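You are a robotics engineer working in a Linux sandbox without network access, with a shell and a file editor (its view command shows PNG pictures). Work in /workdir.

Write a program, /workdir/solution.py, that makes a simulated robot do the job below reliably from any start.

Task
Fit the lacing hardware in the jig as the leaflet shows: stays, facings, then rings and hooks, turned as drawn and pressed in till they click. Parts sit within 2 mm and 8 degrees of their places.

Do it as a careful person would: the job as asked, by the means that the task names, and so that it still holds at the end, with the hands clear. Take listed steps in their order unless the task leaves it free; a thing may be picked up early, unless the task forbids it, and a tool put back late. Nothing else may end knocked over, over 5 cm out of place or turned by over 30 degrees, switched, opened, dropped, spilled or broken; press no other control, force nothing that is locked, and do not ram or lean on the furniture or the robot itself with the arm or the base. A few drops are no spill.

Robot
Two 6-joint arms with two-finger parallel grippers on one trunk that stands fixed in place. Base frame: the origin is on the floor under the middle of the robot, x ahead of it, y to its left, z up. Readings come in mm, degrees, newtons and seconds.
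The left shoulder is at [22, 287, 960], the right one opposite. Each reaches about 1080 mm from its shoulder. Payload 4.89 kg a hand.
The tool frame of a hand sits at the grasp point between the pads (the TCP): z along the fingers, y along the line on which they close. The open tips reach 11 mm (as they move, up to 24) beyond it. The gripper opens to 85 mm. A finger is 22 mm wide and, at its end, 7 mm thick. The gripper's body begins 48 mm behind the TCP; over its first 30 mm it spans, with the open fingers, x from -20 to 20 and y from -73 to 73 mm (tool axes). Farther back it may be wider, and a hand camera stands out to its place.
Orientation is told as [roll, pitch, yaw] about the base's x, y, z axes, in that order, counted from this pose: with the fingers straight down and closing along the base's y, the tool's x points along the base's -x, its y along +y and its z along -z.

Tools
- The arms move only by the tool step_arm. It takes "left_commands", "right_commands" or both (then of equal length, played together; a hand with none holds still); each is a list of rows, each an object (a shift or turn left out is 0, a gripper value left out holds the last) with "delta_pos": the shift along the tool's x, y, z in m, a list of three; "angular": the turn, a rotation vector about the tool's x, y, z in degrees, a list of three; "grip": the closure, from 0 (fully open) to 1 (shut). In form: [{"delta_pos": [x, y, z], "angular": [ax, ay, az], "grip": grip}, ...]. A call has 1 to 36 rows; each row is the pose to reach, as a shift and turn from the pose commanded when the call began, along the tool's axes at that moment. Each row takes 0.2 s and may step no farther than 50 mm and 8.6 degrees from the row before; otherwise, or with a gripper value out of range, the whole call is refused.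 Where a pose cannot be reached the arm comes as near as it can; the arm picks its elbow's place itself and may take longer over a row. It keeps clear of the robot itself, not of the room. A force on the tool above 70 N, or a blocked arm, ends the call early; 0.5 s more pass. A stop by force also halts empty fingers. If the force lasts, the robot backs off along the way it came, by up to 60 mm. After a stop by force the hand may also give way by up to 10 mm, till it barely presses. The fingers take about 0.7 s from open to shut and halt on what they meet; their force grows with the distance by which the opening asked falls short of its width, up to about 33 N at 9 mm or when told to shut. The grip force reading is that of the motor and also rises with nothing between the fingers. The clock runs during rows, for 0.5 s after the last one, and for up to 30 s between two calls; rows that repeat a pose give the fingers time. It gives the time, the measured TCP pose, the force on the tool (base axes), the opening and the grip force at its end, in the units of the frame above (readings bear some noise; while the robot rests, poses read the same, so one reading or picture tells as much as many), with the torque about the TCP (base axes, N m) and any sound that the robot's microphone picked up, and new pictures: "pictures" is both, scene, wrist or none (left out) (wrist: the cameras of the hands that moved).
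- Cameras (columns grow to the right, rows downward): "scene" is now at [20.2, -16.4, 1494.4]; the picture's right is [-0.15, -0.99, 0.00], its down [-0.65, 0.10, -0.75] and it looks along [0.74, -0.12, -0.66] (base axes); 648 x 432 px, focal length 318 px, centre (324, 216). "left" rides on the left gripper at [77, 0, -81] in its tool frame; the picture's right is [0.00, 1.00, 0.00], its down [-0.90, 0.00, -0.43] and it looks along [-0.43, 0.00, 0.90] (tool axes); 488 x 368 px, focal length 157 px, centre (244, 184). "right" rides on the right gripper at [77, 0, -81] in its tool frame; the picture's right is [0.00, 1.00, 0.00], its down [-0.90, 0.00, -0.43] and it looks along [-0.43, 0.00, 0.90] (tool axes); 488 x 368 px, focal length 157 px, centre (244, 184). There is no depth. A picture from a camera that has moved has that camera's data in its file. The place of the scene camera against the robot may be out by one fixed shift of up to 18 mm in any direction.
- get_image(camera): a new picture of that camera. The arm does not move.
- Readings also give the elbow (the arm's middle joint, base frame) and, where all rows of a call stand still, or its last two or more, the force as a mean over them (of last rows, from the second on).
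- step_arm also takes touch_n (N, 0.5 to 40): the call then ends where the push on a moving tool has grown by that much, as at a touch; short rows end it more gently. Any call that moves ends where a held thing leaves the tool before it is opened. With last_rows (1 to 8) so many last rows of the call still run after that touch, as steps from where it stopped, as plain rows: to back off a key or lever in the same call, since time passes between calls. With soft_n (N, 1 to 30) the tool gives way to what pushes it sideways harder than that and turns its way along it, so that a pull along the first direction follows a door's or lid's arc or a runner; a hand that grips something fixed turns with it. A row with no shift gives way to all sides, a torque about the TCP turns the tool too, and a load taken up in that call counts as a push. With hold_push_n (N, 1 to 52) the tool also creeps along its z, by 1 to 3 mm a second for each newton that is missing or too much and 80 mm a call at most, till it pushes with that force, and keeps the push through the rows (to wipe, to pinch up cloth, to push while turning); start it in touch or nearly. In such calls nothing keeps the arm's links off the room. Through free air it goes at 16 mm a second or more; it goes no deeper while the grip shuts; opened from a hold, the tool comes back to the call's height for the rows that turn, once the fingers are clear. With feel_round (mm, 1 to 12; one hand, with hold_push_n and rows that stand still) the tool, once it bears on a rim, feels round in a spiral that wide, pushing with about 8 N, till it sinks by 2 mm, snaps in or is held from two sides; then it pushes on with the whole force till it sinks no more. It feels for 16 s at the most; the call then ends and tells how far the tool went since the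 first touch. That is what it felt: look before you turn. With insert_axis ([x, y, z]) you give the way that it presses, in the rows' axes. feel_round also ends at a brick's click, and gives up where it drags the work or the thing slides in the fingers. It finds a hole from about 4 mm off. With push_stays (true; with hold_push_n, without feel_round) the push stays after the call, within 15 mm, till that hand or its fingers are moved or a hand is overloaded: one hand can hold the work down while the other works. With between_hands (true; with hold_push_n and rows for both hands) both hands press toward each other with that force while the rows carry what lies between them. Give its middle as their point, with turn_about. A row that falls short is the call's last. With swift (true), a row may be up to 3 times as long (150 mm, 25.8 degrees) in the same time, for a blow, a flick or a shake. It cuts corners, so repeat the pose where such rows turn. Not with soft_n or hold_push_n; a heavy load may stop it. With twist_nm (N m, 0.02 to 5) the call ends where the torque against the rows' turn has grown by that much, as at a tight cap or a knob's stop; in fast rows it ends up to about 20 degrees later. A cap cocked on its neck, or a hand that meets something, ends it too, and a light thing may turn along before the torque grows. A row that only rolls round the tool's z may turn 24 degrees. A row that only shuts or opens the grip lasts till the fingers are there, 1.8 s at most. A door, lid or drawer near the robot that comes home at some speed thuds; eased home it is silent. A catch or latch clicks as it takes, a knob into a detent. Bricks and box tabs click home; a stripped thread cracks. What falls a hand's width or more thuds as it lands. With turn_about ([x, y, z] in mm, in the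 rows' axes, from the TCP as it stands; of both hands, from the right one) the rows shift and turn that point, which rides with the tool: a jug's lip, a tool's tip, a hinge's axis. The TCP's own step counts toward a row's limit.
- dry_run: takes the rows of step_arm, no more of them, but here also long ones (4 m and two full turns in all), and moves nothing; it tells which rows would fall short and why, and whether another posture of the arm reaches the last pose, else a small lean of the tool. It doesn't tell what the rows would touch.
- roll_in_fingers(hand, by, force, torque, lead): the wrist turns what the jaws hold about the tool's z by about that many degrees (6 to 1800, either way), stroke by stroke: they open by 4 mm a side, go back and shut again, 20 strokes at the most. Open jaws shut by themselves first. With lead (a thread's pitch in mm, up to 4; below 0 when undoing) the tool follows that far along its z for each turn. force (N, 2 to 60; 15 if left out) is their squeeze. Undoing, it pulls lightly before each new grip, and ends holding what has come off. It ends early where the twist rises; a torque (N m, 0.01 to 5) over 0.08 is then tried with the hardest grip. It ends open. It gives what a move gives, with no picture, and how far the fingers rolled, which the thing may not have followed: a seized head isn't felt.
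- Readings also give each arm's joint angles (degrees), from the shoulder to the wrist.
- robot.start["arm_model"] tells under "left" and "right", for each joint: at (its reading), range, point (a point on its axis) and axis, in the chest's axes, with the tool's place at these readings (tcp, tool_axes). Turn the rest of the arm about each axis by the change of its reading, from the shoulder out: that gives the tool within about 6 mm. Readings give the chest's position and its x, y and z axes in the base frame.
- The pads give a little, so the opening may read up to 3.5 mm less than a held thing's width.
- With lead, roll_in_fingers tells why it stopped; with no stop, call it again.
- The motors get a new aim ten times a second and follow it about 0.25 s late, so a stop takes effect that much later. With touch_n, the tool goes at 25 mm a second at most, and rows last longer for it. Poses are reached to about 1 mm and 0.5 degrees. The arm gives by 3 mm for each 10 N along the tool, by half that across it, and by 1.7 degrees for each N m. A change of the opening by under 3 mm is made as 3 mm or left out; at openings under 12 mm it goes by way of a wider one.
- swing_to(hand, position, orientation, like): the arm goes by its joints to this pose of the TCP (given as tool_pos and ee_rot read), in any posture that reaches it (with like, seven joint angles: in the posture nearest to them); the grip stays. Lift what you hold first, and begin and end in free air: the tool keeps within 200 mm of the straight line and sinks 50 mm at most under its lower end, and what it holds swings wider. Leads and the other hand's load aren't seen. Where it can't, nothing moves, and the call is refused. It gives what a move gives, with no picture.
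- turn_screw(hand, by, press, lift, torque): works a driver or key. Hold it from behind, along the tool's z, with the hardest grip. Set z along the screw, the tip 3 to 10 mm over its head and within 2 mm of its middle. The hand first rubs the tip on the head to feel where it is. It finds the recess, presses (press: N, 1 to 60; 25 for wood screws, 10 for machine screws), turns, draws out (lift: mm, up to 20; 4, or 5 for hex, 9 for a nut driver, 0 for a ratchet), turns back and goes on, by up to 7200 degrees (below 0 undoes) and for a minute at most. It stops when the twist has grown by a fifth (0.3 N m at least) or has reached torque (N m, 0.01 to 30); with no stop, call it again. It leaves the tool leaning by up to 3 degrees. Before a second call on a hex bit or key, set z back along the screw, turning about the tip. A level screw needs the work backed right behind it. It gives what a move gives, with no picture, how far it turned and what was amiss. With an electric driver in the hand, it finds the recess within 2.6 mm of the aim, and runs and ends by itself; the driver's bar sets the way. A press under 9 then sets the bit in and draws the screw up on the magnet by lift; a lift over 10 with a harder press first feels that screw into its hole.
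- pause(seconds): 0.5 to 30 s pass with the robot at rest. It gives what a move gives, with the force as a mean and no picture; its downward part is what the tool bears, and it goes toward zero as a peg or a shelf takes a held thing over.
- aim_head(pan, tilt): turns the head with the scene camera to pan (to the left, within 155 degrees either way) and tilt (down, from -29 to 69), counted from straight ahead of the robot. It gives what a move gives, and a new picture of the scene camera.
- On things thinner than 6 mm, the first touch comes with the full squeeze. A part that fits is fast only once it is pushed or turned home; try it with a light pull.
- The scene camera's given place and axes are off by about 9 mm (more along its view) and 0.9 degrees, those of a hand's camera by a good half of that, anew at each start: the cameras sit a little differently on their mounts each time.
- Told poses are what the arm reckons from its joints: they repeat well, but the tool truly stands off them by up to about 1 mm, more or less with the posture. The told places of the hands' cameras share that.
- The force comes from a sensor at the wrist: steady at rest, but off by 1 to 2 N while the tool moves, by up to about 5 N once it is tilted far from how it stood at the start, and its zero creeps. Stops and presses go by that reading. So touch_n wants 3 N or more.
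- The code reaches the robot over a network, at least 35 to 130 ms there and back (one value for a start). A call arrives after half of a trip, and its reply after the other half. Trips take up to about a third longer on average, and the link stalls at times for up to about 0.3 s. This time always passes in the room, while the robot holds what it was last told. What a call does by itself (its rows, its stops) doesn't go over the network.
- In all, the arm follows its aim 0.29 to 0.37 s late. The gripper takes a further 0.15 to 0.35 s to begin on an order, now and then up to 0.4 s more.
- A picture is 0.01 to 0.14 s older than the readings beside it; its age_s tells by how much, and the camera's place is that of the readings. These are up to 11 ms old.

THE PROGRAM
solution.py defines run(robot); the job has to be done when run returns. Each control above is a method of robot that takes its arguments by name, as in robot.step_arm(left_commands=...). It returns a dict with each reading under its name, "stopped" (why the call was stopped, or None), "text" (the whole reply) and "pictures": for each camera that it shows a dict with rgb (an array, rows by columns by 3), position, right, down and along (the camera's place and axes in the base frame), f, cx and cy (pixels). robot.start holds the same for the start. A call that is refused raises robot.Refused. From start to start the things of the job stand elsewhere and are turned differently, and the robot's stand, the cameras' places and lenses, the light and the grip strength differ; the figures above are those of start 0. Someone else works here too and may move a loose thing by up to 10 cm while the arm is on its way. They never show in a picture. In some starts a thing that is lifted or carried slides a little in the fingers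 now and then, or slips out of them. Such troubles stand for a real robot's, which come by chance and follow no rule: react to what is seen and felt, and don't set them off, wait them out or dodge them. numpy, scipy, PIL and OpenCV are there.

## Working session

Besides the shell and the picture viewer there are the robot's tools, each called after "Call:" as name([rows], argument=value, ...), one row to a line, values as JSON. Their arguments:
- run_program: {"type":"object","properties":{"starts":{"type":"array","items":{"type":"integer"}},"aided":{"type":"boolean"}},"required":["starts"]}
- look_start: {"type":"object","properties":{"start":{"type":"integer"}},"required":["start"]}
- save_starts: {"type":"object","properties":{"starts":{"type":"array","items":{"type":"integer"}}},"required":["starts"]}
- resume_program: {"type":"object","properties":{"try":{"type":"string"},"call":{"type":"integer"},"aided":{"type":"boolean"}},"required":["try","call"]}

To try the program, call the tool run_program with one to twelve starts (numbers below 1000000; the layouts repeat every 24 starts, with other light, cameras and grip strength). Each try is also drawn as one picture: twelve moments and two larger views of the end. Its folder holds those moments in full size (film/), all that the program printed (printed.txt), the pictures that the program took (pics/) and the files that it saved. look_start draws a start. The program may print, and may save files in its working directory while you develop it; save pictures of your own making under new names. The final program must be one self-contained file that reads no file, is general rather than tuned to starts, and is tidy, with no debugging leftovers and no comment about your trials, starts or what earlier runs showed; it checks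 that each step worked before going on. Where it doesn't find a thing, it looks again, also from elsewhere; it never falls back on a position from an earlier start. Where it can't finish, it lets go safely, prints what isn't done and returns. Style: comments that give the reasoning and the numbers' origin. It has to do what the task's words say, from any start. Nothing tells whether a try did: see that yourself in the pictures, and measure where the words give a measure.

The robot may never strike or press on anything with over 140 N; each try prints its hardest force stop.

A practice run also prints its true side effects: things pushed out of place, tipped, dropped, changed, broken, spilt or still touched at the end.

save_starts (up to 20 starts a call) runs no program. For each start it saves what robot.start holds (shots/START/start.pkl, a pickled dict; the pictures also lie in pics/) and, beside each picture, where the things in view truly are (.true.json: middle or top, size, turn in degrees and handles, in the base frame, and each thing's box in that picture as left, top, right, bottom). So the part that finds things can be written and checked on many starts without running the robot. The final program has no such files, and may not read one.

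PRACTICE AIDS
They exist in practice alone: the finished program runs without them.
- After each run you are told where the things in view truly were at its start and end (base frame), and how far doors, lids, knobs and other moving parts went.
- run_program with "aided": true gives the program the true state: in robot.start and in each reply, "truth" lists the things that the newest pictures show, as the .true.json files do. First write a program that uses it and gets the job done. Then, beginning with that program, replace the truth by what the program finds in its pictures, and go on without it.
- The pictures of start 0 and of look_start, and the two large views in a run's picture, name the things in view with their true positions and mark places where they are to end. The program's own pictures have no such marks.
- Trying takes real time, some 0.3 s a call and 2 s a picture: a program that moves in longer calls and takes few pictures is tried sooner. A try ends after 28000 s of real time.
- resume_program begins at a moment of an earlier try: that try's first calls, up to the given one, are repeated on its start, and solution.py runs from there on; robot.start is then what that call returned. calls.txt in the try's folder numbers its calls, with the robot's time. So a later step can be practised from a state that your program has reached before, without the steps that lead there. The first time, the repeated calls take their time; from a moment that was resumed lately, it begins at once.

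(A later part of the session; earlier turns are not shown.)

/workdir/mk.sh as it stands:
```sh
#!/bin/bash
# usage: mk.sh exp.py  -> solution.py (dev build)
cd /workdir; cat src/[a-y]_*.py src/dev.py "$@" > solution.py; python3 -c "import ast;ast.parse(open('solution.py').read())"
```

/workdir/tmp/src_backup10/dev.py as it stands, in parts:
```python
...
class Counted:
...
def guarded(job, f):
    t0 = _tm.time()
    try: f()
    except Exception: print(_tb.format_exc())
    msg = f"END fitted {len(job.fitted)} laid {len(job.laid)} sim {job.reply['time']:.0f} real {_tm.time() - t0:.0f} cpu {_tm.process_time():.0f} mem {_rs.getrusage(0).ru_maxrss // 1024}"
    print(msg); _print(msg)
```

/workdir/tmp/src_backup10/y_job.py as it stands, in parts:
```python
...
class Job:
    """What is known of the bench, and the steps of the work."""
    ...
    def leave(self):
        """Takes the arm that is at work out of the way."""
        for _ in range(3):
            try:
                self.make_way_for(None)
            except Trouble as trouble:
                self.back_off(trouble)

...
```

View /workdir/tmp/v.png

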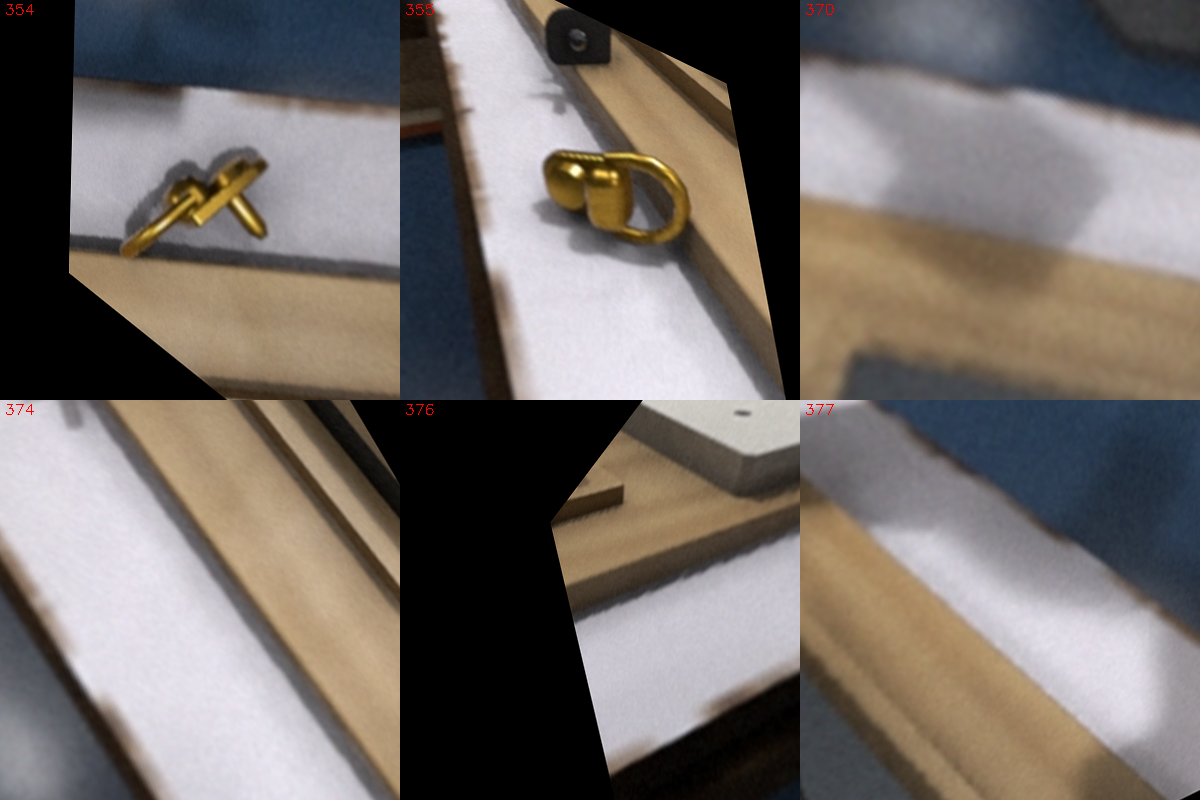

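```bash
cd /workdir && for r in runs/032_* runs/034_*; do awk -v R=$(basename $r) '{L[NR]=$0} END{for(i=1;i<=NR;i++) if(L[i] ~ /slipped out|has moved in|fingers shut on/){print "== " R; for(j=i-4;j<i;j++) if(L[j] ~ /inspect|DO|took/) print substr(L[j],1,170); print L[i]; n=0; for(j=i+1;j<=NR&&n<3;j++) if(L[j] ~ /let go|ROUND|inspect/){print substr(L[j],1,150);n++}}}' $r/log.txt; done | sed -E 's/\(([0-9]), np.float64\([0-9.]+\)\)//; s/\[\(.*//; s/ v[0-9]+ c/ c/; s/ +/ /g; s/the force on the tool ch//' > tmp/slips.txt; grep -c == tmp/slips.txt; cat tmp/slips.txt | cut -c1-140
```

```text
43
== 032_start48
[242 c62] DO carry_strip right pick 5 width 27.6 opening 37.5 cost 5.2
[257 c67] took 27.2 at [-0.1 -0.1 -0.2] ask 0 N 34.3
trying again: something slipped out of the right hand
[262 c69] let go [31.5 43.2 64.3] F [0.4, -0.7, -0.2] w 0.0 the held thing left the 
[289 c79] ROUND [0. 0. 0. 0. 0. 0.] 16 rin [-98.6 -44.1 6.7] yaw -49 t9
[302 c84] let go [39.3 17.5 58.2] F [24.9, 2.2, 28.2] w 8.3 
== 032_start48
[289 c79] DO carry_strip right pick 4 width 28.8 opening 38.8 cost 15.2
trying again: the fingers shut on 8.3 mm, not 28.8
[302 c84] let go [39.3 17.5 58.2] F [24.9, 2.2, 28.2] w 8.3 
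[334 c96] ROUND [ 0. 0. -0.2 0.6 0.2 -0. ] 16 rin [-98.6 -44.1 6.7] yaw -49 t9
[362 c107] let go [32.7 33. 48.4] F [0.0, 0.1, 0.3] w 27.5 
== 032_start48
trying again: something slipped out of the right hand
[334 c96] ROUND [ 0. 0. -0.2 0.6 0.2 -0. ] 16 rin [-98.6 -44.1 6.7] yaw -49 t9
[362 c107] let go [32.7 33. 48.4] F [0.0, 0.1, 0.3] w 27.5 
[410 c124] let go [-32.8 44. 49.7] F [-0.1, 0.0, -0.1] w 27.2 
== 032_start48
[751 c233] inspect [-98.6 -44.1 6.7] -> rin [-96.1 -36.9 7.7] yaw -70 t7 
[751 c233] DO shift_part right pick 8 width 11.8 kind 0 cost 27.6 opening 19.8 pitch 0 lean 0.4 sink 8.7 aimed 1 hole 9
trying again: the fingers shut on 0.0 mm, not 11.8
[770 c238] let go [-106.5 -39.6 38.1] F [-2.1, -0.3, 9.8] w 0.0 
[791 c246] ROUND [0. 0. 0. 0. 0. 0.] 16 rin [-96.1 -36.9 7.7] yaw -70 t7
[801 c248] inspect [ 109. -274.4 7.6] -> rin [ 109.1 -274.1 7.1] yaw 97 t15 
== 032_start48
[873 c275] inspect [ 112.6 -152.9 5.3] -> rin [ 112.7 -152.8 5.2] yaw 19 t61 
[873 c275] DO shift_part right pick 2 width 28.7 kind 1 cost 56.7 opening 36.7 pitch 60 lean 0.8 sink 8.3 aimed 1 hole 5
[895 c282] took 28.4 at [-0.1 -0.1 -0. ] ask 24.4 N 14.6
trying again: something slipped out of the right hand
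[898 c283] let go [ -14.2 -189.5 61.6] F [4.1, -0.8, -2.7] w 22.4 the held thing left the 
[918 c291] ROUND [0. 0. 0. 0. 0. 0.] 16 rin [ 37.5 -161.5 28.2] yaw -81 t157
[928 c293] inspect [ 37.5 -161.5 28.2] -> rin [ 37.7 -161.2 28.1] yaw -80 t157 
== 032_start49
[321 c85] DO carry_strip left pick 6 width 27.6 opening 37.5 cost 94.3
trying again: something slipped out of the left hand
[340 c90] let go [30.6 44. 50.5] F [-0.8, 0.6, 3.0] w 0.0 the held thing left the 
[388 c107] let go [-31.9 44.3 50.4] F [0.2, -0.2, 2.4] w 27.2 
[450 c125] let go [32.4 44.3 50.4] F [1.2, -1.1, 2.8] w 27.2 
== 032_start49
[484 c136] DO carry_strip left pick 1 width 28.1 opening 38.1 cost 8.2
trying again: something slipped out of the left hand
[504 c142] let go [31.5 31.7 63.7] F [0.2, -0.5, -0.1] w 0.0 the held thing left the 
[536 c153] ROUND [0. 0. 0. 0. 0. 0.] 16 bla [-123.1 30.8 8.4] yaw 178 t89
[569 c165] let go [33.2 20.3 49.7] F [0.8, -0.6, 3.2] w 28.5 
== 032_start49
[2414 c760] inspect [ -70. -200.3 23.4] -> None []
[2422 c762] inspect [ -56.3 -196.1 25.6] -> sil [ -56.4 -196.2 24.9] yaw -175 t109 
[2422 c762] DO shift_part right pick 8 width 16.8 kind 0 cost 63.6 opening 24.8 pitch -80 lean 22 sink 6.7 aimed 1 hole 1
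trying again: the fingers shut on 0.0 mm, not 16.8
[2436 c767] let go [ -44. -194.7 45.1] F [-0.6, 0.6, 0.9] w 0.0 
[2456 c775] ROUND [0. 0. 0. 0. 0. 0.] 16 sil [ -56.4 -196.2 24.9] yaw -175 t109
[2470 c778] inspect [ -56.4 -196.2 24.9] -> None (3, 0) []
== 032_start49
[2975 c938] inspect [ -69.1 -237.6 21.1] -> sil [ -71.7 -236.6 19.4] yaw -17 t0 HOLE 
[2975 c938] DO fit_part right pick 0 width 16.8 kind 0 cost 22 opening 24.8 lean 0
[2995 c944] took 16.8 at [ 0.2 -0.3 -0.2] ask 13.2 N 8.8
trying again: something slipped out of the right hand
[3004 c945] let go [ -11.1 -152.8 64. ] F [-0.4, 0.8, 0.9] w 12.8 the held thing left the 
[3024 c953] ROUND [0. 0. 0. 0. 0. 0.] 16 sil [ -8.5 -165.1 27.6] yaw -151 t91
[3036 c955] inspect [ -8.5 -165.1 27.6] -> sil [ -8.7 -165.3 27.9] yaw -151 t90 
== 032_start50
[1811 c578] inspect [108.9 -14.7 9.9] -> sil [109.3 -14.4 10.1] yaw -126 t175 
[1811 c578] DO shift_part right pick 0 width 17.9 kind 3 cost 151.3 opening 25.9 pitch 80 lean 95.4 sink -7.8 aimed 0 hole 2
[1828 c584] took 3.5 at [ 0.2 -0.7 -0.9] ask 0 N 23.2
trying again: something slipped out of the right hand
[1834 c585] let go [ -24.4 -157.4 58.7] F [-1.6, -1.3, 0.3] w 0.0 the held thing left the 
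[1882 c597] inspect [ -10.2 -149.4 27. ] -> None (3, 0) []
[1882 c597] ROUND [0. 0. 0. 0. 0. 0.] 15 sil [ 7.1 -131.4 17.9] yaw 64 t176
== 032_start50
[1902 c601] inspect [ 7.1 -131.4 17.9] -> sil [ 7.1 -131.6 18.2] yaw 67 t178 
[1902 c601] DO shift_part right pick 0 width 18 kind 3 cost 139.9 opening 26 pitch -80 lean 98.2 sink -8.4 aimed 0 hole 2
[1928 c608] took 18.9 at [ 0.3 -0.1 -0.4] ask 14.9 N 11.5
trying again: something slipped out of the right hand
[1930 c609] let go [ -30.9 -169.3 58.1] F [-1.1, -0.5, -0.8] w 14.4 the held thing left the 
[1974 c620] inspect [ -19.8 -172.1 27. ] -> None (3, 0) []
[1974 c620] ROUND [0. 0. 0. 0. 0. 0.] 15 sil [ 1.1 -158.2 29.3] yaw 57 t179
== 032_start52
[808 c263] inspect [ -27. -201. 24.] -> rin [ -25.6 -201.8 24.2] yaw 6 t62 
[808 c263] DO shift_part right pick 8 width 28.7 kind 1 cost 50.2 opening 36.7 pitch 55 lean 0.5 sink 5.3 aimed 1 hole 5
[822 c269] took 28.8 at [-0.2 0.2 0.1] ask 24.8 N 13.3
trying again: something slipped out of the right hand
[828 c271] let go [ -25.9 -186.9 43. ] F [-2.1, 0.8, 1.6] w 24.4 the held thing left the 
[849 c279] ROUND [0. 0. 0. 0. 0. 0.] 16 rin [ -41.5 -197.4 24.3] yaw 81 t60
[857 c281] inspect [ -41.5 -197.4 24.3] -> rin [ -41.6 -197.5 24.1] yaw 80 t60 
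== 032_start52
[980 c321] inspect [ -32.9 -199.4 18.9] -> rin [ -32.6 -199.1 18.2] yaw 77 t0 HOLE 
[980 c321] DO fit_part right pick 0 width 11.8 kind 0 cost 27.8 opening 19.8 lean 0
trying again: something slipped out of the right hand
[998 c327] let go [ -20.8 -202. 56.6] F [-0.1, 0.7, -0.1] w 8.1 the held thing left the 
[1017 c335] ROUND [0. 0. 0. 0. 0. 0.] 16 rin [ -32.6 -199.1 18.2] yaw 77 t0 HOLE
[1027 c337] inspect [ 118.8 -258.3 8.9] -> rin [ 118.9 -258.2 9.2] yaw 134 t179 
== 032_start52
[1152 c377] inspect [ -27. -237. 29.9] -> rin [ -24.2 -236.2 23.4] yaw 76 t34 
[1152 c377] DO shift_part right pick 32 width 11.8 kind 0 cost 35.2 opening 19.8 pitch 0 lean 2.1 sink 6.9 aimed 1 hole 13
trying again: the fingers shut on 0.0 mm, not 11.8
[1164 c382] let go [ -23.7 -229.9 48.9] F [-2.0, 0.5, 1.9] w 0.0 
[1182 c390] ROUND [0. 0. 0. 0. 0. 0.] 16 rin [ -24.2 -236.2 23.4] yaw 76 t34
[1194 c393] inspect [ -24.2 -236.2 23.4] -> None (2, 0) []
== 032_start52
[1866 c615] inspect [ 18. -237. 24.5] -> sil [ 14.1 -235.2 25.5] yaw -22 t109 
[1866 c615] DO shift_part right pick 8 width 16.8 kind 0 cost 63.4 opening 24.8 pitch -75 lean 26.6 sink 6 aimed 1 hole 2
[1886 c621] took 17.1 at [-0. -0.2 -0. ] ask 13.1 N 13.3
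trying again: something slipped out of the right hand
[1890 c622] let go [ -45.4 -232.4 56. ] F [-0.8, -0.8, 1.8] w 12.9 the held thing left the 
[1909 c630] ROUND [0. 0. 0. 0. 0. 0.] 16 sil [ -11.1 -253.6 25.5] yaw -76 t107
[1925 c633] inspect [ -11.1 -253.6 25.5] -> sil [ -10.9 -254. 25.4] yaw -91 t108 
== 032_start54
[697 c214] inspect [ -72. -279.1 20.2] -> rin [ -71.4 -278.6 18.2] yaw 178 t0 HOLE 
[697 c214] DO fit_part left pick 0 width 11.8 kind 0 cost 27.8 opening 19.8 lean 0
trying again: something slipped out of the left hand
[719 c221] let go [ -70.6 -266.6 56.9] F [0.0, 0.7, 0.1] w 7.2 the held thing left the 
[742 c229] ROUND [ 0. -0. 0.2 -0. -0.3 -0. ] 16 rin [ -71.4 -278.6 18.2] yaw 178 t0 HOLE
[762 c233] inspect [ -71.4 -278.6 18.2] -> rin [ -69.6 -285.4 21.2] yaw -177 t44 
== 032_start54
[1171 c375] inspect [ -71.3 -201. 22.1] -> bla [ -71.4 -201.2 20.4] yaw -91 t0 HOLE 
[1171 c375] DO fit_part right pick 0 width 16.8 kind 0 cost 22 opening 24.8 lean 0
trying again: the fingers shut on 14.5 mm, not 16.8
[1188 c380] let go [ -70.2 -201. 44.9] F [1.3, 0.1, -0.4] w 14.5 
[1206 c388] ROUND [ 0. 0. -0.2 -0.3 0.1 -0. ] 16 bla [ -71.4 -201.2 20.4] yaw -91 t0 HOLE
[1215 c390] inspect [ -71.4 -201.2 20.4] -> bla [ -71.9 -200.7 20.4] yaw -92 t0 HOLE 
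== 032_start54
[1411 c460] inspect [ 14.2 -135.8 14.2] -> sil [ 15.2 -136. 14.2] yaw -83 t100 
[1411 c460] DO shift_part right pick 23 width 16.8 kind 0 cost 109.8 opening 21.3 pitch 10 lean 67.6 sink -1.1 aimed 0 hole 10
[1429 c466] took 16.8 at [-0.1 -0.1 -0.3] ask 12.8 N 21.2
trying again: something slipped out of the right hand
[1432 c467] let go [ 22.8 -192.5 57.6] F [0.3, 0.5, -1.2] w 10.7 the held thing left the 
[1454 c475] ROUND [ 0. -0. 0.2 -0.6 0.3 -0. ] 16 sil [ 0.3 -192.8 25.4] yaw -9 t112
[1464 c477] inspect [ 0.3 -192.8 25.4] -> sil [ 0.5 -192.6 24.1] yaw -8 t112 
== 032_start54
[1464 c477] inspect [ 0.3 -192.8 25.4] -> sil [ 0.5 -192.6 24.1] yaw -8 t112 
[1464 c477] DO shift_part right pick 6 width 16.8 kind 0 cost 70 opening 24.8 pitch -80 lean 31.7 sink 5 aimed 1 hole 1
[1481 c483] took 17.7 at [-0.1 0.2 -0. ] ask 13.7 N 17.5
trying again: something slipped out of the right hand
[1485 c484] let go [ -86.8 -197.2 49.5] F [5.0, -6.5, 0.9] w 12.5 the held thing left the 
[1506 c492] ROUND [0. 0. 0. 0. 0. 0.] 16 sil [ -57.5 -205.9 25.2] yaw -44 t107
[1517 c494] inspect [ -57.5 -205.9 25.2] -> sil [ -57.6 -206.2 25.2] yaw -29 t110 
== 032_start54
[1648 c536] inspect [ -70. -235.7 21.7] -> sil [ -72.7 -237.1 19.4] yaw -77 t0 HOLE 
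[1648 c536] DO fit_part left pick 0 width 16.8 kind 0 cost 22 opening 24.8 lean 0
[1664 c542] took 16.8 at [-0.2 0.1 -0.3] ask 12.8 N 17.8
trying again: something slipped out of the left hand
[1666 c543] let go [ -47.2 -194.9 61.3] F [-0.7, 0.6, -0.1] w 11.3 the held thing left the 
[1704 c554] inspect [ -47.3 -194.9 27. ] -> None []
[1704 c554] ROUND [-0. -0. 0.1 0.4 -0.1 -0. ] 16 sil [ -53.1 -214.1 26. ] yaw -30 t49
== 032_start54
[1772 c571] inspect [ 18.2 -200.9 21.9] -> sil [ 18.9 -200.7 19.4] yaw -64 t0 HOLE 
[1772 c571] DO fit_part right pick 0 width 16.8 kind 0 cost 22 opening 24.8 lean 0
[1788 c577] took 16.8 at [-0.2 -0.1 -0. ] ask 12.8 N 21.5
trying again: something slipped out of the right hand
[1794 c578] let go [ 34.3 -60.9 70.2] F [0.4, -0.3, -1.4] w 10.7 the held thing left the 
[1839 c590] inspect [ 34.3 -60.9 36. ] -> sil [ 38.5 -75.8 36. ] yaw 73 t49 
[1839 c590] ROUND [ 0. -0. -0.1 -0.3 0.1 -0. ] 16 sil [ 38.5 -75.8 36. ] yaw 73 t49
== 032_start54
[2301 c731] inspect [ -70.1 -237. 23.5] -> sil [ -72.9 -236.8 19.4] yaw 89 t0 HOLE 
[2301 c731] DO fit_part right pick 0 width 16.8 kind 0 cost 47 opening 24.8 lean 0
trying again: the fingers shut on 14.5 mm, not 16.8
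[2315 c736] let go [ -73.2 -236.5 44.8] F [-1.0, 0.3, 1.4] w 14.5 
[2335 c744] ROUND [0. 0. 0. 0. 0. 0.] 16 sil [ -57.3 -274.5 25.4] yaw 170 t109
[2342 c746] inspect [ -57.3 -274.5 25.4] -> sil [ -57.6 -274.3 24.4] yaw 133 t109 
== 032_start54
[2540 c812] inspect [ -27.1 -237. 19.4] -> sil [ -27.2 -237. 19.4] yaw 76 t0 HOLE 
[2540 c812] DO fit_part right pick 0 width 16.8 kind 0 cost 22 opening 24.8 lean 0
[2556 c818] took 16.8 at [-0. -0. -0.1] ask 12.8 N 21.4
trying again: something slipped out of the right hand
[2560 c819] let go [ -35.2 -125.8 67.2] F [0.2, 0.4, -1.1] w 12.8 the held thing left the 
[2579 c827] ROUND [0. 0. 0. 0. 0. 0.] 16 sil [ -38.7 -169.9 28.6] yaw -6 t176
[2589 c829] inspect [ -38.7 -169.9 28.6] -> sil [ -39. -169.8 28.9] yaw -7 t175 
== 032_start57
[1074 c339] inspect [ -23.9 -206.2 22.1] -> rin [ -23.8 -206.8 18.2] yaw -150 t0 HOLE 
[1074 c339] DO fit_part right pick 0 width 11.8 kind 0 cost 27.8 opening 19.8 lean 0
[1089 c345] took 12.1 at [ 0.3 0.4 -0.2] ask 8.1 N 17.6
trying again: something slipped out of the right hand
[1090 c346] let go [ -30.9 -155.6 63.1] F [-0.5, 0.0, -0.5] w 7.0 the held thing left the 
[1109 c354] ROUND [0. 0. 0. 0. 0. 0.] 16 rin [ -22.8 -206.5 18.2] yaw -148 t0 HOLE
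[1118 c356] inspect [ -22.8 -206.5 18.2] -> rin [ -23.1 -206.4 18.2] yaw -148 t0 HOLE 
== 032_start57
[1197 c384] inspect [ -68.5 -201.8 24.6] -> bla [ -71.5 -200.4 20.4] yaw -34 t0 HOLE 
[1197 c384] DO fit_part right pick 0 width 16.8 kind 0 cost 22 opening 24.8 lean 0
[1216 c390] took 17.2 at [-0.2 -0.2 -0.2] ask 13.2 N 17.2
trying again: something slipped out of the right hand
[1224 c391] let go [-11.1 -90.7 70.3] F [-0.6, -0.3, 0.2] w 11.7 the held thing left the 
[1243 c399] ROUND [0. 0. 0. 0. 0. 0.] 16 bla [ -33.9 -135. 16.5] yaw 67 t89
[1253 c401] inspect [ -33.9 -135. 16.5] -> bla [ -34.1 -135. 16.7] yaw 67 t91 
== 032_start57
[1253 c401] inspect [ -33.9 -135. 16.5] -> bla [ -34.1 -135. 16.7] yaw 67 t91 
[1253 c401] DO shift_part right pick 15 width 20.5 kind 3 cost 126 opening 28.5 pitch 60 lean 75 sink -4.9 aimed 0 hole 9
[1270 c407] took 21.1 at [ 0.1 0.3 -0.1] ask 17.1 N 17.8
trying again: something slipped out of the right hand
[1276 c409] let go [ 12.8 -215.9 41. ] F [1.1, -1.9, 0.6] w 15.6 the held thing left the 
[1295 c417] ROUND [0. 0. 0. 0. 0. 0.] 16 bla [ 19.5 -192.4 27.2] yaw -7 t90
[1305 c419] inspect [ 19.5 -192.4 27.2] -> bla [ 19.4 -192.5 27.7] yaw -7 t91 
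== 032_start57
[1510 c488] inspect [ -71.7 -165. 21.5] -> sil [ -71.5 -164.7 19.4] yaw -105 t0 HOLE 
[1510 c488] DO fit_part right pick 0 width 16.8 kind 0 cost 22 opening 24.8 lean 0
[1528 c494] took 16.4 at [ 0.1 -0. -0.3] ask 12.8 N 16.4
trying again: something slipped out of the right hand
[1534 c495] let go [ -22.2 -103.6 69.8] F [0.0, -0.2, 0.2] w 11.7 the held thing left the 
[1553 c503] ROUND [0. 0. 0. 0. 0. 0.] 16 sil [ -22.2 -101.9 36.3] yaw -17 t91
[1570 c506] inspect [ -22.2 -101.9 36.3] -> sil [ -22.4 -101.8 36.8] yaw -19 t90 
== 032_start57
[2285 c724] inspect [ 110.7 -302.2 6.3] -> sil [ 110.8 -302.1 6. ] yaw -168 t108 
[2285 c724] DO shift_part right pick 30 width 16.8 kind 0 cost 95.4 opening 24.8 pitch 10 lean 68.3 sink -1.3 aimed 0 hole 6
[2299 c730] took 16.8 at [-0.2 0.1 0.1] ask 13.2 N 3.5
trying again: something slipped out of the right hand
[2302 c731] let go [ -0.9 -246.3 57.6] F [-0.1, 0.0, 0.0] w 12.1 the held thing left the 
[2320 c739] ROUND [0. 0. 0. 0. 0. 0.] 16 sil [ -1.4 -266.8 25.8] yaw -163 t111
[2331 c741] inspect [ -1.4 -266.8 25.8] -> sil [ -2.3 -267.2 25.6] yaw -135 t117 
== 032_start59
[597 c180] inspect [ -21.1 -235.4 22.2] -> rin [ -21.1 -235. 18.2] yaw -75 t0 HOLE 
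[597 c180] DO fit_part right pick 0 width 11.8 kind 0 cost 27.8 opening 19.8 lean 0
[611 c186] took 12.2 at [0.2 0.1 0. ] ask 8.2 N 17.4
trying again: something slipped out of the right hand
[616 c187] let go [ 9.8 -57.1 71.8] F [-0.5, -1.0, 0.2] w 6.7 the held thing left the 
[634 c195] ROUND [0. 0. 0. 0. 0. 0.] 16 rin [ 2.7 -87.9 32.9] yaw 30 t61
[643 c197] inspect [ 2.7 -87.9 32.9] -> rin [ 2.7 -87.9 33.4] yaw 24 t60 
== 032_start59
[1683 c543] inspect [ -27. -201. 27.3] -> sil [ -25.4 -196.7 24.8] yaw 178 t109 
[1683 c543] DO shift_part right pick 7 width 16.8 kind 0 cost 65.4 opening 24.8 pitch -80 lean 29.6 sink 5.4 aimed 1 hole 1
trying again: something slipped out of the right hand
[1704 c549] let go [ -35.6 -195.4 57.9] F [0.4, 0.8, -0.5] w 12.5 the held thing left the 
[1723 c557] ROUND [0. 0. 0. 0. 0. 0.] 16 sil [ -25.4 -196.7 24.8] yaw 178 t109
[1730 c559] inspect [ -25.4 -196.7 24.8] -> sil [ -23.9 -196.1 25.3] yaw 157 t110 
== 032_start59
[1888 c613] inspect [ -69.4 -166.7 21.3] -> sil [ -72. -165.7 19.4] yaw 155 t0 HOLE 
[1888 c613] DO fit_part right pick 0 width 16.8 kind 0 cost 22 opening 24.8 lean 0
[1907 c619] took 16.6 at [-0.1 0.1 0. ] ask 12.6 N 17.5
trying again: something slipped out of the right hand
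[1921 c621] let go [-35.5 -62.7 70.9] F [-0.1, 1.2, -0.2] w 12.2 the held thing left the 
[1939 c629] ROUND [0. 0. 0. 0. 0. 0.] 16 sil [-39. -54.9 35.9] yaw 45 t111
[1952 c631] inspect [-39. -54.9 35.9] -> sil [-39.2 -54.5 36. ] yaw 37 t112 
== 034_start75
[238 c63] DO carry_strip right pick 0 width 27.6 opening 37.5 cost 4.3
[253 c68] took 27.1 at [-0.1 0.1 -0. ] ask 0 N 33.7
trying again: something slipped out of the right hand
[265 c74] let go [33.6 47.8 54.1] F [-0.1, 0.1, -0.2] w 0.0 the held thing left the 
[292 c84] ROUND [0. 0. 0. 0. 0. 0.] 16 rin [-114.2 -56.2 4.7] yaw 63 t52
[320 c95] let go [32.4 55. 51. ] F [-1.8, -0.7, 6.4] w 26.8 
== 034_start75
[1202 c378] inspect [ 63.2 -273. 20.4] -> bla [ 63.6 -273.1 20.4] yaw -90 t0 HOLE 
[1202 c378] DO fit_part right pick 0 width 16.8 kind 0 cost 22 opening 24.8 lean 0
[1221 c384] took 16.8 at [-0.2 0.1 0.2] ask 12.8 N 14.1
trying again: the black hook has moved in the fingers
[1227 c385] let go [ 31. -12.1 69.4] F [-0.3, -0.5, -0.1] w 13.9 
[1262 c396] inspect [ 31.1 -12. 32. ] -> None (2, 0) []
[1262 c396] ROUND [0. 0. 0. 0. 0. 0.] 15 sil [ 22.4 -333.1 6.7] yaw 140 t106
== 034_start75
[1278 c398] inspect [ 17.6 -237.1 20.4] -> bla [ 17.9 -237.2 20.4] yaw 138 t0 HOLE 
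[1278 c398] DO fit_part right pick 0 width 16.8 kind 0 cost 22 opening 24.8 lean 0
[1295 c404] took 16.8 at [0.1 0.1 0. ] ask 12.8 N 15.4
trying again: something slipped out of the right hand
[1299 c405] let go [ 29.5 -43.6 71.4] F [0.1, -0.3, 0.0] w 12.0 the held thing left the 
[1336 c416] inspect [ 29.5 -43.6 32. ] -> None (3, 0) []
[1336 c416] ROUND [0. 0. 0. 0. 0. 0.] 15 sil [ 21. -81.1 34.9] yaw -34 t96
== 034_start75
[2392 c722] inspect [ 28.8 -137.5 14.7] -> sil [ 28.9 -138.1 14.2] yaw 178 t109 
[2392 c722] DO shift_part right pick 30 width 18.6 kind 3 cost 143.9 opening 26.6 pitch -15 lean 101.4 sink -9.5 aimed 0 hole 10
[2412 c728] took 19.2 at [-0. 0.3 -0.2] ask 15.2 N 12.2
trying again: something slipped out of the right hand
[2414 c729] let go [ 20.7 -198.5 58.5] F [0.2, 0.0, -0.2] w 14.8 the held thing left the 
[2449 c740] inspect [ 20.7 -199.5 27. ] -> None []
[2449 c740] ROUND [0. 0. 0. 0. 0. 0.] 16 sil [ 18.7 -179.4 25.1] yaw -117 t112
== 034_start77
[179 c43] DO carry_strip right pick 0 width 27.6 opening 37.5 cost 4.3
trying again: something slipped out of the right hand
[194 c48] let go [-24.3 286. 51. ] F [-0.1, -0.3, -0.4] w 0.0 the held thing left the 
[221 c58] ROUND [0. 0. 0. 0. 0. 0.] 16 sil [ 63.7 -165.2 19.4] yaw -89 t0 HOLE
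[253 c69] let go [-32.7 31.9 47.9] F [-1.2, 0.0, 0.1] w 28.1 
== 034_start77
[1917 c600] inspect [ -27. -201. 26.6] -> sil [ -25.8 -195.8 27.5] yaw 147 t91 
[1917 c600] DO shift_part right pick 8 width 12 kind 1 cost 45.8 opening 20 pitch -80 lean 4 sink 4.4 aimed 1 hole 0
[1939 c606] took 11.9 at [-0.1 -0.1 0. ] ask 7.9 N 23.0
trying again: something slipped out of the right hand
[1942 c607] let go [ -52.8 -185.6 57.2] F [-0.4, -2.6, -3.4] w 7.6 the held thing left the 
[1965 c615] ROUND [0. 0. 0. 0. 0. 0.] 16 sil [ -31. -189.3 28.1] yaw 176 t90
[1976 c617] inspect [ -31. -189.3 28.1] -> sil [ -30.9 -189.5 26.9] yaw 173 t90 
== 034_start77
[1976 c617] inspect [ -31. -189.3 28.1] -> sil [ -30.9 -189.5 26.9] yaw 173 t90 
[1976 c617] DO shift_part right pick 0 width 12 kind 1 cost 46.6 opening 20 pitch -80 lean 9.7 sink 6.6 aimed 1 hole 0
trying again: the fingers shut on 0.0 mm, not 12.0
[1991 c622] let go [ -32.3 -199. 43.6] F [-0.3, -1.7, -2.6] w 0.0 
[2010 c630] ROUND [0. 0. 0. 0. 0. 0.] 16 sil [ -30.9 -189.5 26.9] yaw 173 t90
[2020 c632] inspect [ 114.8 -294. 6.1] -> sil [ 114.5 -294. 6.1] yaw 165 t109 
== 034_start78
[1482 c469] inspect [ 15.4 -135.6 14. ] -> sil [ 15.9 -136.2 14.9] yaw -77 t112 
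[1482 c469] DO shift_part right pick 23 width 16.8 kind 0 cost 102.4 opening 24.8 pitch 10 lean 80 sink -3.1 aimed 0 hole 10
[1500 c475] took 17.1 at [-0.2 -0.1 0.2] ask 13.1 N 13.1
trying again: something slipped out of the right hand
[1502 c476] let go [ 23.4 -184.1 58.8] F [0.5, 0.7, -0.3] w 11.1 the held thing left the 
[1522 c484] ROUND [ 0. -0. 0.2 -1. -0. -0. ] 16 sil [ 11.1 -166. 25.5] yaw -102 t107
[1534 c486] inspect [ 11.1 -166. 25.5] -> sil [ 11.3 -165.7 25. ] yaw -106 t111 
== 034_start78
[1743 c549] inspect [ -70. -201. 21.5] -> sil [ -71.9 -200.5 19.4] yaw -88 t0 HOLE 
[1743 c549] DO fit_part right pick 0 width 16.8 kind 0 cost 22 opening 24.8 lean 0
[1763 c555] took 16.8 at [0.2 0. 0. ] ask 12.8 N 12.8
trying again: something slipped out of the right hand
[1767 c556] let go [ 0.5 -105.9 70. ] F [-0.2, 0.1, 0.3] w 11.1 the held thing left the 
[1788 c564] ROUND [ 0. -0. 0.3 -0.2 0.1 -0. ] 16 sil [ 8.9 -135.6 14.5] yaw -0 t111
[1804 c566] inspect [ 73.3 -382.1 5.8] -> sil [ 73.1 -382.1 6. ] yaw -65 t111 
== 034_start78
[1804 c566] inspect [ 73.3 -382.1 5.8] -> sil [ 73.1 -382.1 6. ] yaw -65 t111 
[1804 c566] DO shift_part right pick 8 width 16.8 kind 0 cost 60 opening 24.8 pitch -80 lean 23 sink 6.5 aimed 1 hole 3
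[1822 c572] took 17.1 at [-0.1 0. -0.5] ask 13.1 N 13.0
trying again: something slipped out of the right hand
[1829 c573] let go [ -87.7 -268.5 49.6] F [-1.4, 1.0, 4.0] w 12.9 the held thing left the 
[1862 c584] inspect [ -65.9 -274.4 27. ] -> None []
[1862 c584] ROUND [0. 0. 0. 0. 0. 0.] 16 sil [ -45.6 -288. 25.2] yaw 172 t110
== 034_start80
[1545 c458] inspect [ -26.9 -165. 19.4] -> sil [ -26.1 -165.4 19.4] yaw -92 t0 HOLE 
[1545 c458] DO fit_part left pick 0 width 16.8 kind 0 cost 22 opening 24.8 lean 0
trying again: the fingers shut on 14.4 mm, not 16.8
[1569 c464] let go [ -25.9 -166.1 44.9] F [1.3, -0.3, 3.1] w 14.4 
[1589 c472] ROUND [-0. -0. 0.2 0.1 -0. -0. ] 16 sil [ -26.1 -165.4 19.4] yaw -92 t0 HOLE
[1618 c477] inspect [ -26.1 -165.4 19.4] -> sil [ -26.5 -165.2 19.4] yaw -90 t0 HOLE 
== 034_start81
[2013 c610] inspect [ 111.1 -300.8 6.4] -> sil [ 110.8 -301.3 7.3] yaw -178 t110 []
[2013 c610] DO shift_part right pick 30 width 16.8 kind 0 cost 95.4 opening 24.8 pitch 10 lean 70.3 sink -1.6 aimed 0 hole 6
[2029 c616] took 16.9 at [0.1 0.1 0. ] ask 12.9 N 14.1
trying again: something slipped out of the right hand
[2032 c617] let go [ 17.4 -254.4 58.1] F [-1.0, 1.1, -0.2] w 12.5 the held thing left the 
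[2071 c628] inspect [ 17.7 -254.3 27. ] -> None []
[2071 c628] ROUND [0. 0. 0. 0. 0. 0.] 16 sil [ 35.7 -279.9 25.4] yaw -173 t109
```

```bash
cd /workdir && cat > exp4.py <<'E'
LIMIT[0] = 1200
GRIPS = True
def run(robot):
    job = Job(Counted(robot))
    def work():
        job.work()
        job.leave()
    guarded(job, work)
E
./mk.sh exp4.py
```

```text
(no output)
```

Call:
run_program(starts=[20], aided=true)

```text
start 20: the program ran to its end; ended at 1202 s after 376 calls; force stops 0; side effects: lace ring a1 is still touched; picture: runs/036_start20/film.png
truly, at the start (base frame, mm): white backing stay middle [798.0, 221.0, 777.0], turned -90.0 degrees; leather facing middle [749.0, 221.0, 777.0], turned -90.0 degrees; white backing stay middle [866.0, 221.0, 777.0], turned 90.0 degrees; leather facing middle [915.0, 221.0, 777.0], turned 90.0 degrees; brass lace ring middle [767.0, -185.0, 778.0], turned -90.0 degrees; brass lace ring middle [726.0, -119.0, 767.0], turned -72.0 degrees; brass lace ring middle [767.0, -257.0, 778.0], turned -90.0 degrees; brass lace ring middle [767.0, -293.0, 778.0], turned -90.0 degrees; brass lace ring middle [808.0, -324.0, 768.0], turned -165.0 degrees; brass lace ring middle [884.0, -342.0, 768.0], turned 63.0 degrees; brass lace ring middle [812.0, -257.0, 778.0], turned -90.0 degrees; silver speed hook middle [850.0, -221.0, 779.0], turned -90.0 degrees; silver speed hook middle [849.0, -152.0, 774.0], turned -41.0 degrees; black locking hook middle [793.0, -355.0, 767.0], turned -52.0 degrees; black locking hook middle [734.0, -67.0, 775.0], turned 76.0 degrees; hardware kit board middle [832.0, 5.0, 769.0], turned -90.0 degrees
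truly, at the end (base frame, mm): white backing stay middle [790.0, -21.0, 785.0], turned -90.0 degrees; leather facing middle [790.0, -21.0, 788.0], turned -90.0 degrees; white backing stay middle [875.0, -21.0, 785.0], turned 90.0 degrees; leather facing middle [875.0, -21.0, 788.0], turned 90.0 degrees; brass lace ring middle [857.0, 64.0, 789.0], turned 93.0 degrees; brass lace ring middle [759.0, -251.0, 779.0], turned 14.0 degrees; brass lace ring middle [857.0, 40.0, 789.0], turned 90.0 degrees; brass lace ring middle [857.0, 16.0, 789.0], turned 90.0 degrees; brass lace ring middle [855.0, -402.0, 768.0], turned 69.0 degrees; brass lace ring middle [808.0, 16.0, 789.0], turned -90.0 degrees; silver speed hook middle [850.0, -221.0, 779.0], turned -90.0 degrees; silver speed hook middle [895.0, -221.0, 779.0], turned -84.0 degrees; silver speed hook middle [957.0, 30.0, 766.0], turned -67.0 degrees; black locking hook middle [793.0, -355.0, 767.0], turned -52.0 degrees; black locking hook middle [734.0, -67.0, 775.0], turned 76.0 degrees; hardware kit board middle [832.0, 5.0, 769.0], turned -90.0 degrees
truly, parts that move: boot tongue turns from 0 (shut) to 75 (open) degrees: -0 at the start, -0 to -0 on the way, -0 at the end; detector switch slides from 0 (shut) to 16 (open) mm: 0 at the start, 0 to 0 on the way, 0 at the end; count key slides from 0 (shut) to 6 (open) mm: -0 at the start, -0 to -0 on the way, -0 at the end; zero key slides from 0 (shut) to 6 (open) mm: -0 at the start, -0 to -0 on the way, -0 at the end; boot tongue turns from 0 (shut) to 75 (open) degrees: -0 at the start, -0 to -0 on the way, -0 at the end; boot tongue turns from 0 (shut) to 75 (open) degrees: -0 at the start, -0 to -0 on the way, -0 at the end; boot tongue turns from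 0 (shut) to 73 (open) degrees: -0 at the start, -0 to -0 on the way, -0 at the end
END fitted 6 laid 4 sim 1200 real 1581 cpu 148 mem 301
```

```bash
cd /workdir; awk '/SEAT 4/,0' runs/036_start20/log.txt | sed -E 's/\(([0-9]), np.float64\([0-9.]+\)\)//; s/ +/ /g' | cut -c1-190 | tail -48; sed -n 300,335p runs/035_start20/calls.txt | awk '{printf "%s:%s ", $1,$2}'
```

```text
 File "solution.py", line 1978, in work
 self.fill(seat)
 ~~~~~~~~~^^^^^^
 File "solution.py", line 2030, in g
 r = f(self, *a, **k)
 File "solution.py", line 1934, in fill
 self.advance(part, seat, costs)
 ~~~~~~~~~~~~^^^^^^^^^^^^^^^^^^^
 File "solution.py", line 1911, in advance
 return self.attempt(hand, way, self.fit_part, part, seat)
 ~~~~~~~~~~~~^^^^^^^^^^^^^^^^^^^^^^^^^^^^^^^^^^^^^^
 File "solution.py", line 2030, in g
 r = f(self, *a, **k)
 File "solution.py", line 1681, in attempt
 action(hand, way, *details)
 ~~~~~~^^^^^^^^^^^^^^^^^^^^^
 File "solution.py", line 1814, in fit_part
 self.carry_part(hand, way, part, way.width - 1.5, PIN + 7)
 ~~~~~~~~~~~~~~~^^^^^^^^^^^^^^^^^^^^^^^^^^^^^^^^^^^^^^^^^^^
 File "solution.py", line 2030, in g
 r = f(self, *a, **k)
 File "solution.py", line 1800, in carry_part
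 self.take(hand, way, part, least)
 ~~~~~~~~~^^^^^^^^^^^^^^^^^^^^^^^^
 File "solution.py", line 2030, in g
 r = f(self, *a, **k)
 File "solution.py", line 1665, in take
 width = hand.pinch() if isinstance(thing, Part) else hand.grip(0)
 ~~~~~~~~~~^^
 File "solution.py", line 558, in pinch
 return self.grip(max(self.grip(0) - 4, 0))
 ~~~~~~~~~^^^^^^^^^^^^^^^^^^^^^^^^^^
 File "solution.py", line 2030, in g
 r = f(self, *a, **k)
 File "solution.py", line 549, in grip
 self.play([self.pose], **options)
 ~~~~~~~~~^^^^^^^^^^^^^^^^^^^^^^^^
 File "solution.py", line 2030, in g
 r = f(self, *a, **k)
 File "solution.py", line 451, in play
 self.job.reply = self.job.robot.step_arm(**{self.name + "_commands": rows}, **given)
 ~~~~~~~~~~~~~~~~~~~~~~~^^^^^^^^^^^^^^^^^^^^^^^^^^^^^^^^^^^^^^^^^^^^
 File "solution.py", line 2021, in g
 if r.get('time', 0) > LIMIT[0]: raise RuntimeError('time limit')
 ^^^^^^^^^^^^^^^^^^^^^^^^^^^^^^^^
RuntimeError: time limit

END fitted 6 laid 4 sim 1200 real 1581 cpu 148 mem 301
300:935.8 301:939.3 302:940.4 303:941.9 304:943.9 305:945.4 306:946.3 307:952.6 308:955.1 309:966.1 310:974.0 311:974.9 312:976.2 313:980.1 314:981.5 315:983.0 316:984.3 317:986.5 318:987.9 319:989.4 320:992.6 321:995.0 322:997.6 323:1000.0 324:1002.5 325:1004.9 326:1017.7 327:1021.8 328:1026.6 329:1034.4 330:1039.6 331:1047.0 332:1048.3 333:1052.2 334:1053.6 335:1055.1 
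```

```bash
cd /workdir && grep -v "^ " runs/036_start20/log.txt | awk '/SEAT 4/,0' | sed -E 's/\(([0-9]), np.float64\([0-9.]+\)\)//; s/ +/ /g' | grep -v "grip " | cut -c1-190 | tail -52
```

```text
[777 v86 c246] took 12.0 at [ 0.3 0.1 -0.3] ask 8.0 N 15.4
[780 v86 c247] hover rin [ -69.2 -241.7 35.9] yaw -150 t1 [('bra', array([ -68.9, -241.8, 35.9]), -149.0, 3)]
[784 v86 c248] let go [ -79.3 -224.2 42.1] F [-1.2, -0.9, -0.7] w 12.0 
[801 v88 c253] inspect [ -69. -242.1 19.8] -> rin [ -69.1 -241.8 18.2] yaw -150 t0 HOLE [('bra', array([ -68.9, -242.8, 17.9]), -150.0, 0)]
[801 v88 c253] DO fit_part right pick 0 width 28.7 kind 1 cost 47 opening 36.7 lean 0
[816 v88 c259] took 28.8 at [-0.1 -0. -0. ] ask 24.8 N 12.4
[822 v88 c260] hover rin [26.1 35.6 44.9] yaw 90 t0 [('bra', array([25.3, 36.1, 44.7]), 90.0, 1)]
[828 v88 c263] press (22,) [25.6 33.1 53. ] F [-6.2, -2.5, 18.9] w 28.8 {'heard': 'snap'}
[828 v88 c263] let go [25.6 33.1 53. ] F [-6.2, -2.5, 18.9] w 28.8 {'heard': 'snap'}
[833 v88 c266] SEAT 5 ring
[842 v90 c268] inspect [ 118.1 -293.9 4.6] -> rin [ 118. -293.9 5. ] yaw -50 t62 [('bra', array([ 119. , -293.9, 4.7]), -52.0, 60)]
[842 v90 c268] DO shift_part right pick 8 width 28.7 kind 1 cost 60 opening 36.7 pitch 55 lean 0.8 sink 8.2 aimed 1 hole 2
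[859 v90 c274] took 28.8 at [ 0.5 -0. 0.3] ask 24.8 N 15.5
[864 v90 c275] hover rin [ -68.1 -232.2 36.3] yaw -45 t1 [('bra', array([ -68.9, -231.8, 35.9]), -47.0, 4)]
[866 v90 c276] let go [ -76.6 -223.5 48.8] F [-1.4, -1.5, -1.0] w 28.8 the force on the tool ch 
[883 v92 c281] inspect [ -67.8 -232.6 19. ] -> rin [ -68.4 -231.6 18.2] yaw -36 t0 HOLE [('bra', array([ -67.9, -230.8, 17.9]), -37.0, 0)]
[883 v92 c281] DO fit_part right pick 0 width 11.8 kind 0 cost 27.8 opening 19.8 lean 0
[903 v92 c288] took 12.0 at [-0.2 -0.2 -0.2] ask 8.0 N 15.5
[921 v92 c291] hover rin [-25. 36.1 44.5] yaw -90 t0 [('bra', array([-24.7, 36.2, 44.7]), -91.0, 1)]
[927 v92 c294] press (22,) [-36.5 36.4 53.9] F [-6.5, -2.5, 21.0] w 12.0 {'heard': 'snap'}
[927 v92 c294] let go [-36.5 36.4 53.9] F [-6.5, -2.5, 21.0] w 12.0 {'heard': 'snap'}
[932 v92 c297] SEAT 6 ring
[938 v94 c299] inspect [-106.4 -98.2 7.3] -> rin [-106.3 -97.9 6.9] yaw -53 t89 [('bra', array([-105.9, -98.8, 6.8]), -72.0, 85)]
[938 v94 c299] DO push right pick 0 cost 8.7
[966 v96 c306] inspect [ 51.1 -321.6 8.7] -> rin [ 51.3 -321.3 8.5] yaw 63 t180 [('bra', array([ 52. , -321.9, 7.8]), 63.0, 180)]
[966 v96 c306] DO shift_part right pick 0 width 28.7 kind 1 cost 145.2 opening 36.7 pitch -80 lean 99.6 sink -9.2 aimed 0 hole 1
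trying again: the fingers shut on 0.0 mm, not 28.7
[981 v96 c311] let go [ 47.6 -329. 23.9] F [-0.7, 0.5, -0.1] w 0.0 
[1000 v102 c319] ROUND [ 0. -0. 0.1 -0.6 -0.1 -0. ] 16 rin [ 51.4 -321.3 8.5] yaw 63 t180
[1021 v105 c323] inspect [-106.7 -98.3 6.9] -> rin [-111.3 -105.9 8.3] yaw 6 t104 [('bra', array([-111.2, -106.2, 8.9]), 4.0, 104)]
[1021 v105 c323] DO shift_part right pick 12 width 28.7 kind 1 cost 94.9 opening 36.7 pitch -80 lean 24.3 sink 7.2 aimed 1 hole 2
[1052 v105 c331] took 12.4 at [ 0.2 0.2 -0.4] ask 8.4 N 16.0
[1058 v105 c332] hover rin [ -68.2 -231.6 35.5] yaw -15 t24 [('bra', array([ -66. , -231.1, 46.9]), 64.0, 113)]
[1061 v105 c333] let go [ -86.3 -226.6 37.6] F [-2.6, -3.3, 0.5] w 12.4 the force on the tool ch 
[1078 v108 c338] inspect [ -67.6 -231.9 19.4] -> None []
[1088 v110 c340] inspect [ -50.2 -242.2 27.7] -> rin [ -50.1 -242.4 27.7] yaw 68 t178 [('bra', array([ -50. , -243.1, 26.9]), 68.0, 180)]
[1088 v110 c340] DO shift_part right pick 53 width 11.8 kind 0 cost 102.3 opening 19.8 pitch 60 lean 68.2 sink -12.4 aimed 0 hole 6
[1109 v110 c346] took 12.0 at [-0.2 0.4 0.2] ask 8.0 N 15.7
[1116 v110 c347] hover rin [ -27.2 -237.2 38.5] yaw 30 t68 [('bra', array([ -27. , -237. , 37.8]), 27.0, 68)]
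[1119 v110 c348] let go [ -16.1 -256.3 43.5] F [-1.5, -0.5, 1.4] w 12.0 the force on the tool ch 
[1139 v116 c356] ROUND [0. 0. 0. 0. 0. 0.] 16 rin [ -27. -237. 29.5] yaw 30 t68
[1153 v119 c359] inspect [ -27. -237. 29.5] -> rin [ -24.2 -241. 22.8] yaw 27 t35 [('bra', array([ -24. , -240. , 22.8]), 28.0, 34)]
[1153 v119 c359] DO shift_part right pick 33 width 11.8 kind 0 cost 31.3 opening 19.8 pitch 0 lean 2.5 sink 8 aimed 1 hole 2
[1169 v119 c365] took 12.0 at [0. 0.3 0.2] ask 8.0 N 19.2
[1172 v119 c366] hover rin [ -73.6 -230.7 36.5] yaw 15 t2 [('bra', array([ -74. , -230.1, 37.9]), 15.0, 3)]
[1176 v119 c367] let go [ -70. -241.9 43.9] F [-1.2, 0.7, 0.8] w 12.0 
[1188 v121 c371] inspect [ -73.6 -230.8 18.9] -> rin [ -73.2 -230.6 18.2] yaw 15 t0 HOLE [('bra', array([ -73. , -230.1, 17.9]), 14.0, 0)]
[1188 v121 c371] DO fit_part right pick 0 width 28.7 kind 1 cost 54 opening 36.7 lean 0
Traceback (most recent call last):
RuntimeError: time limit

END fitted 6 laid 4 sim 1200 real 1581 cpu 148 mem 301
```

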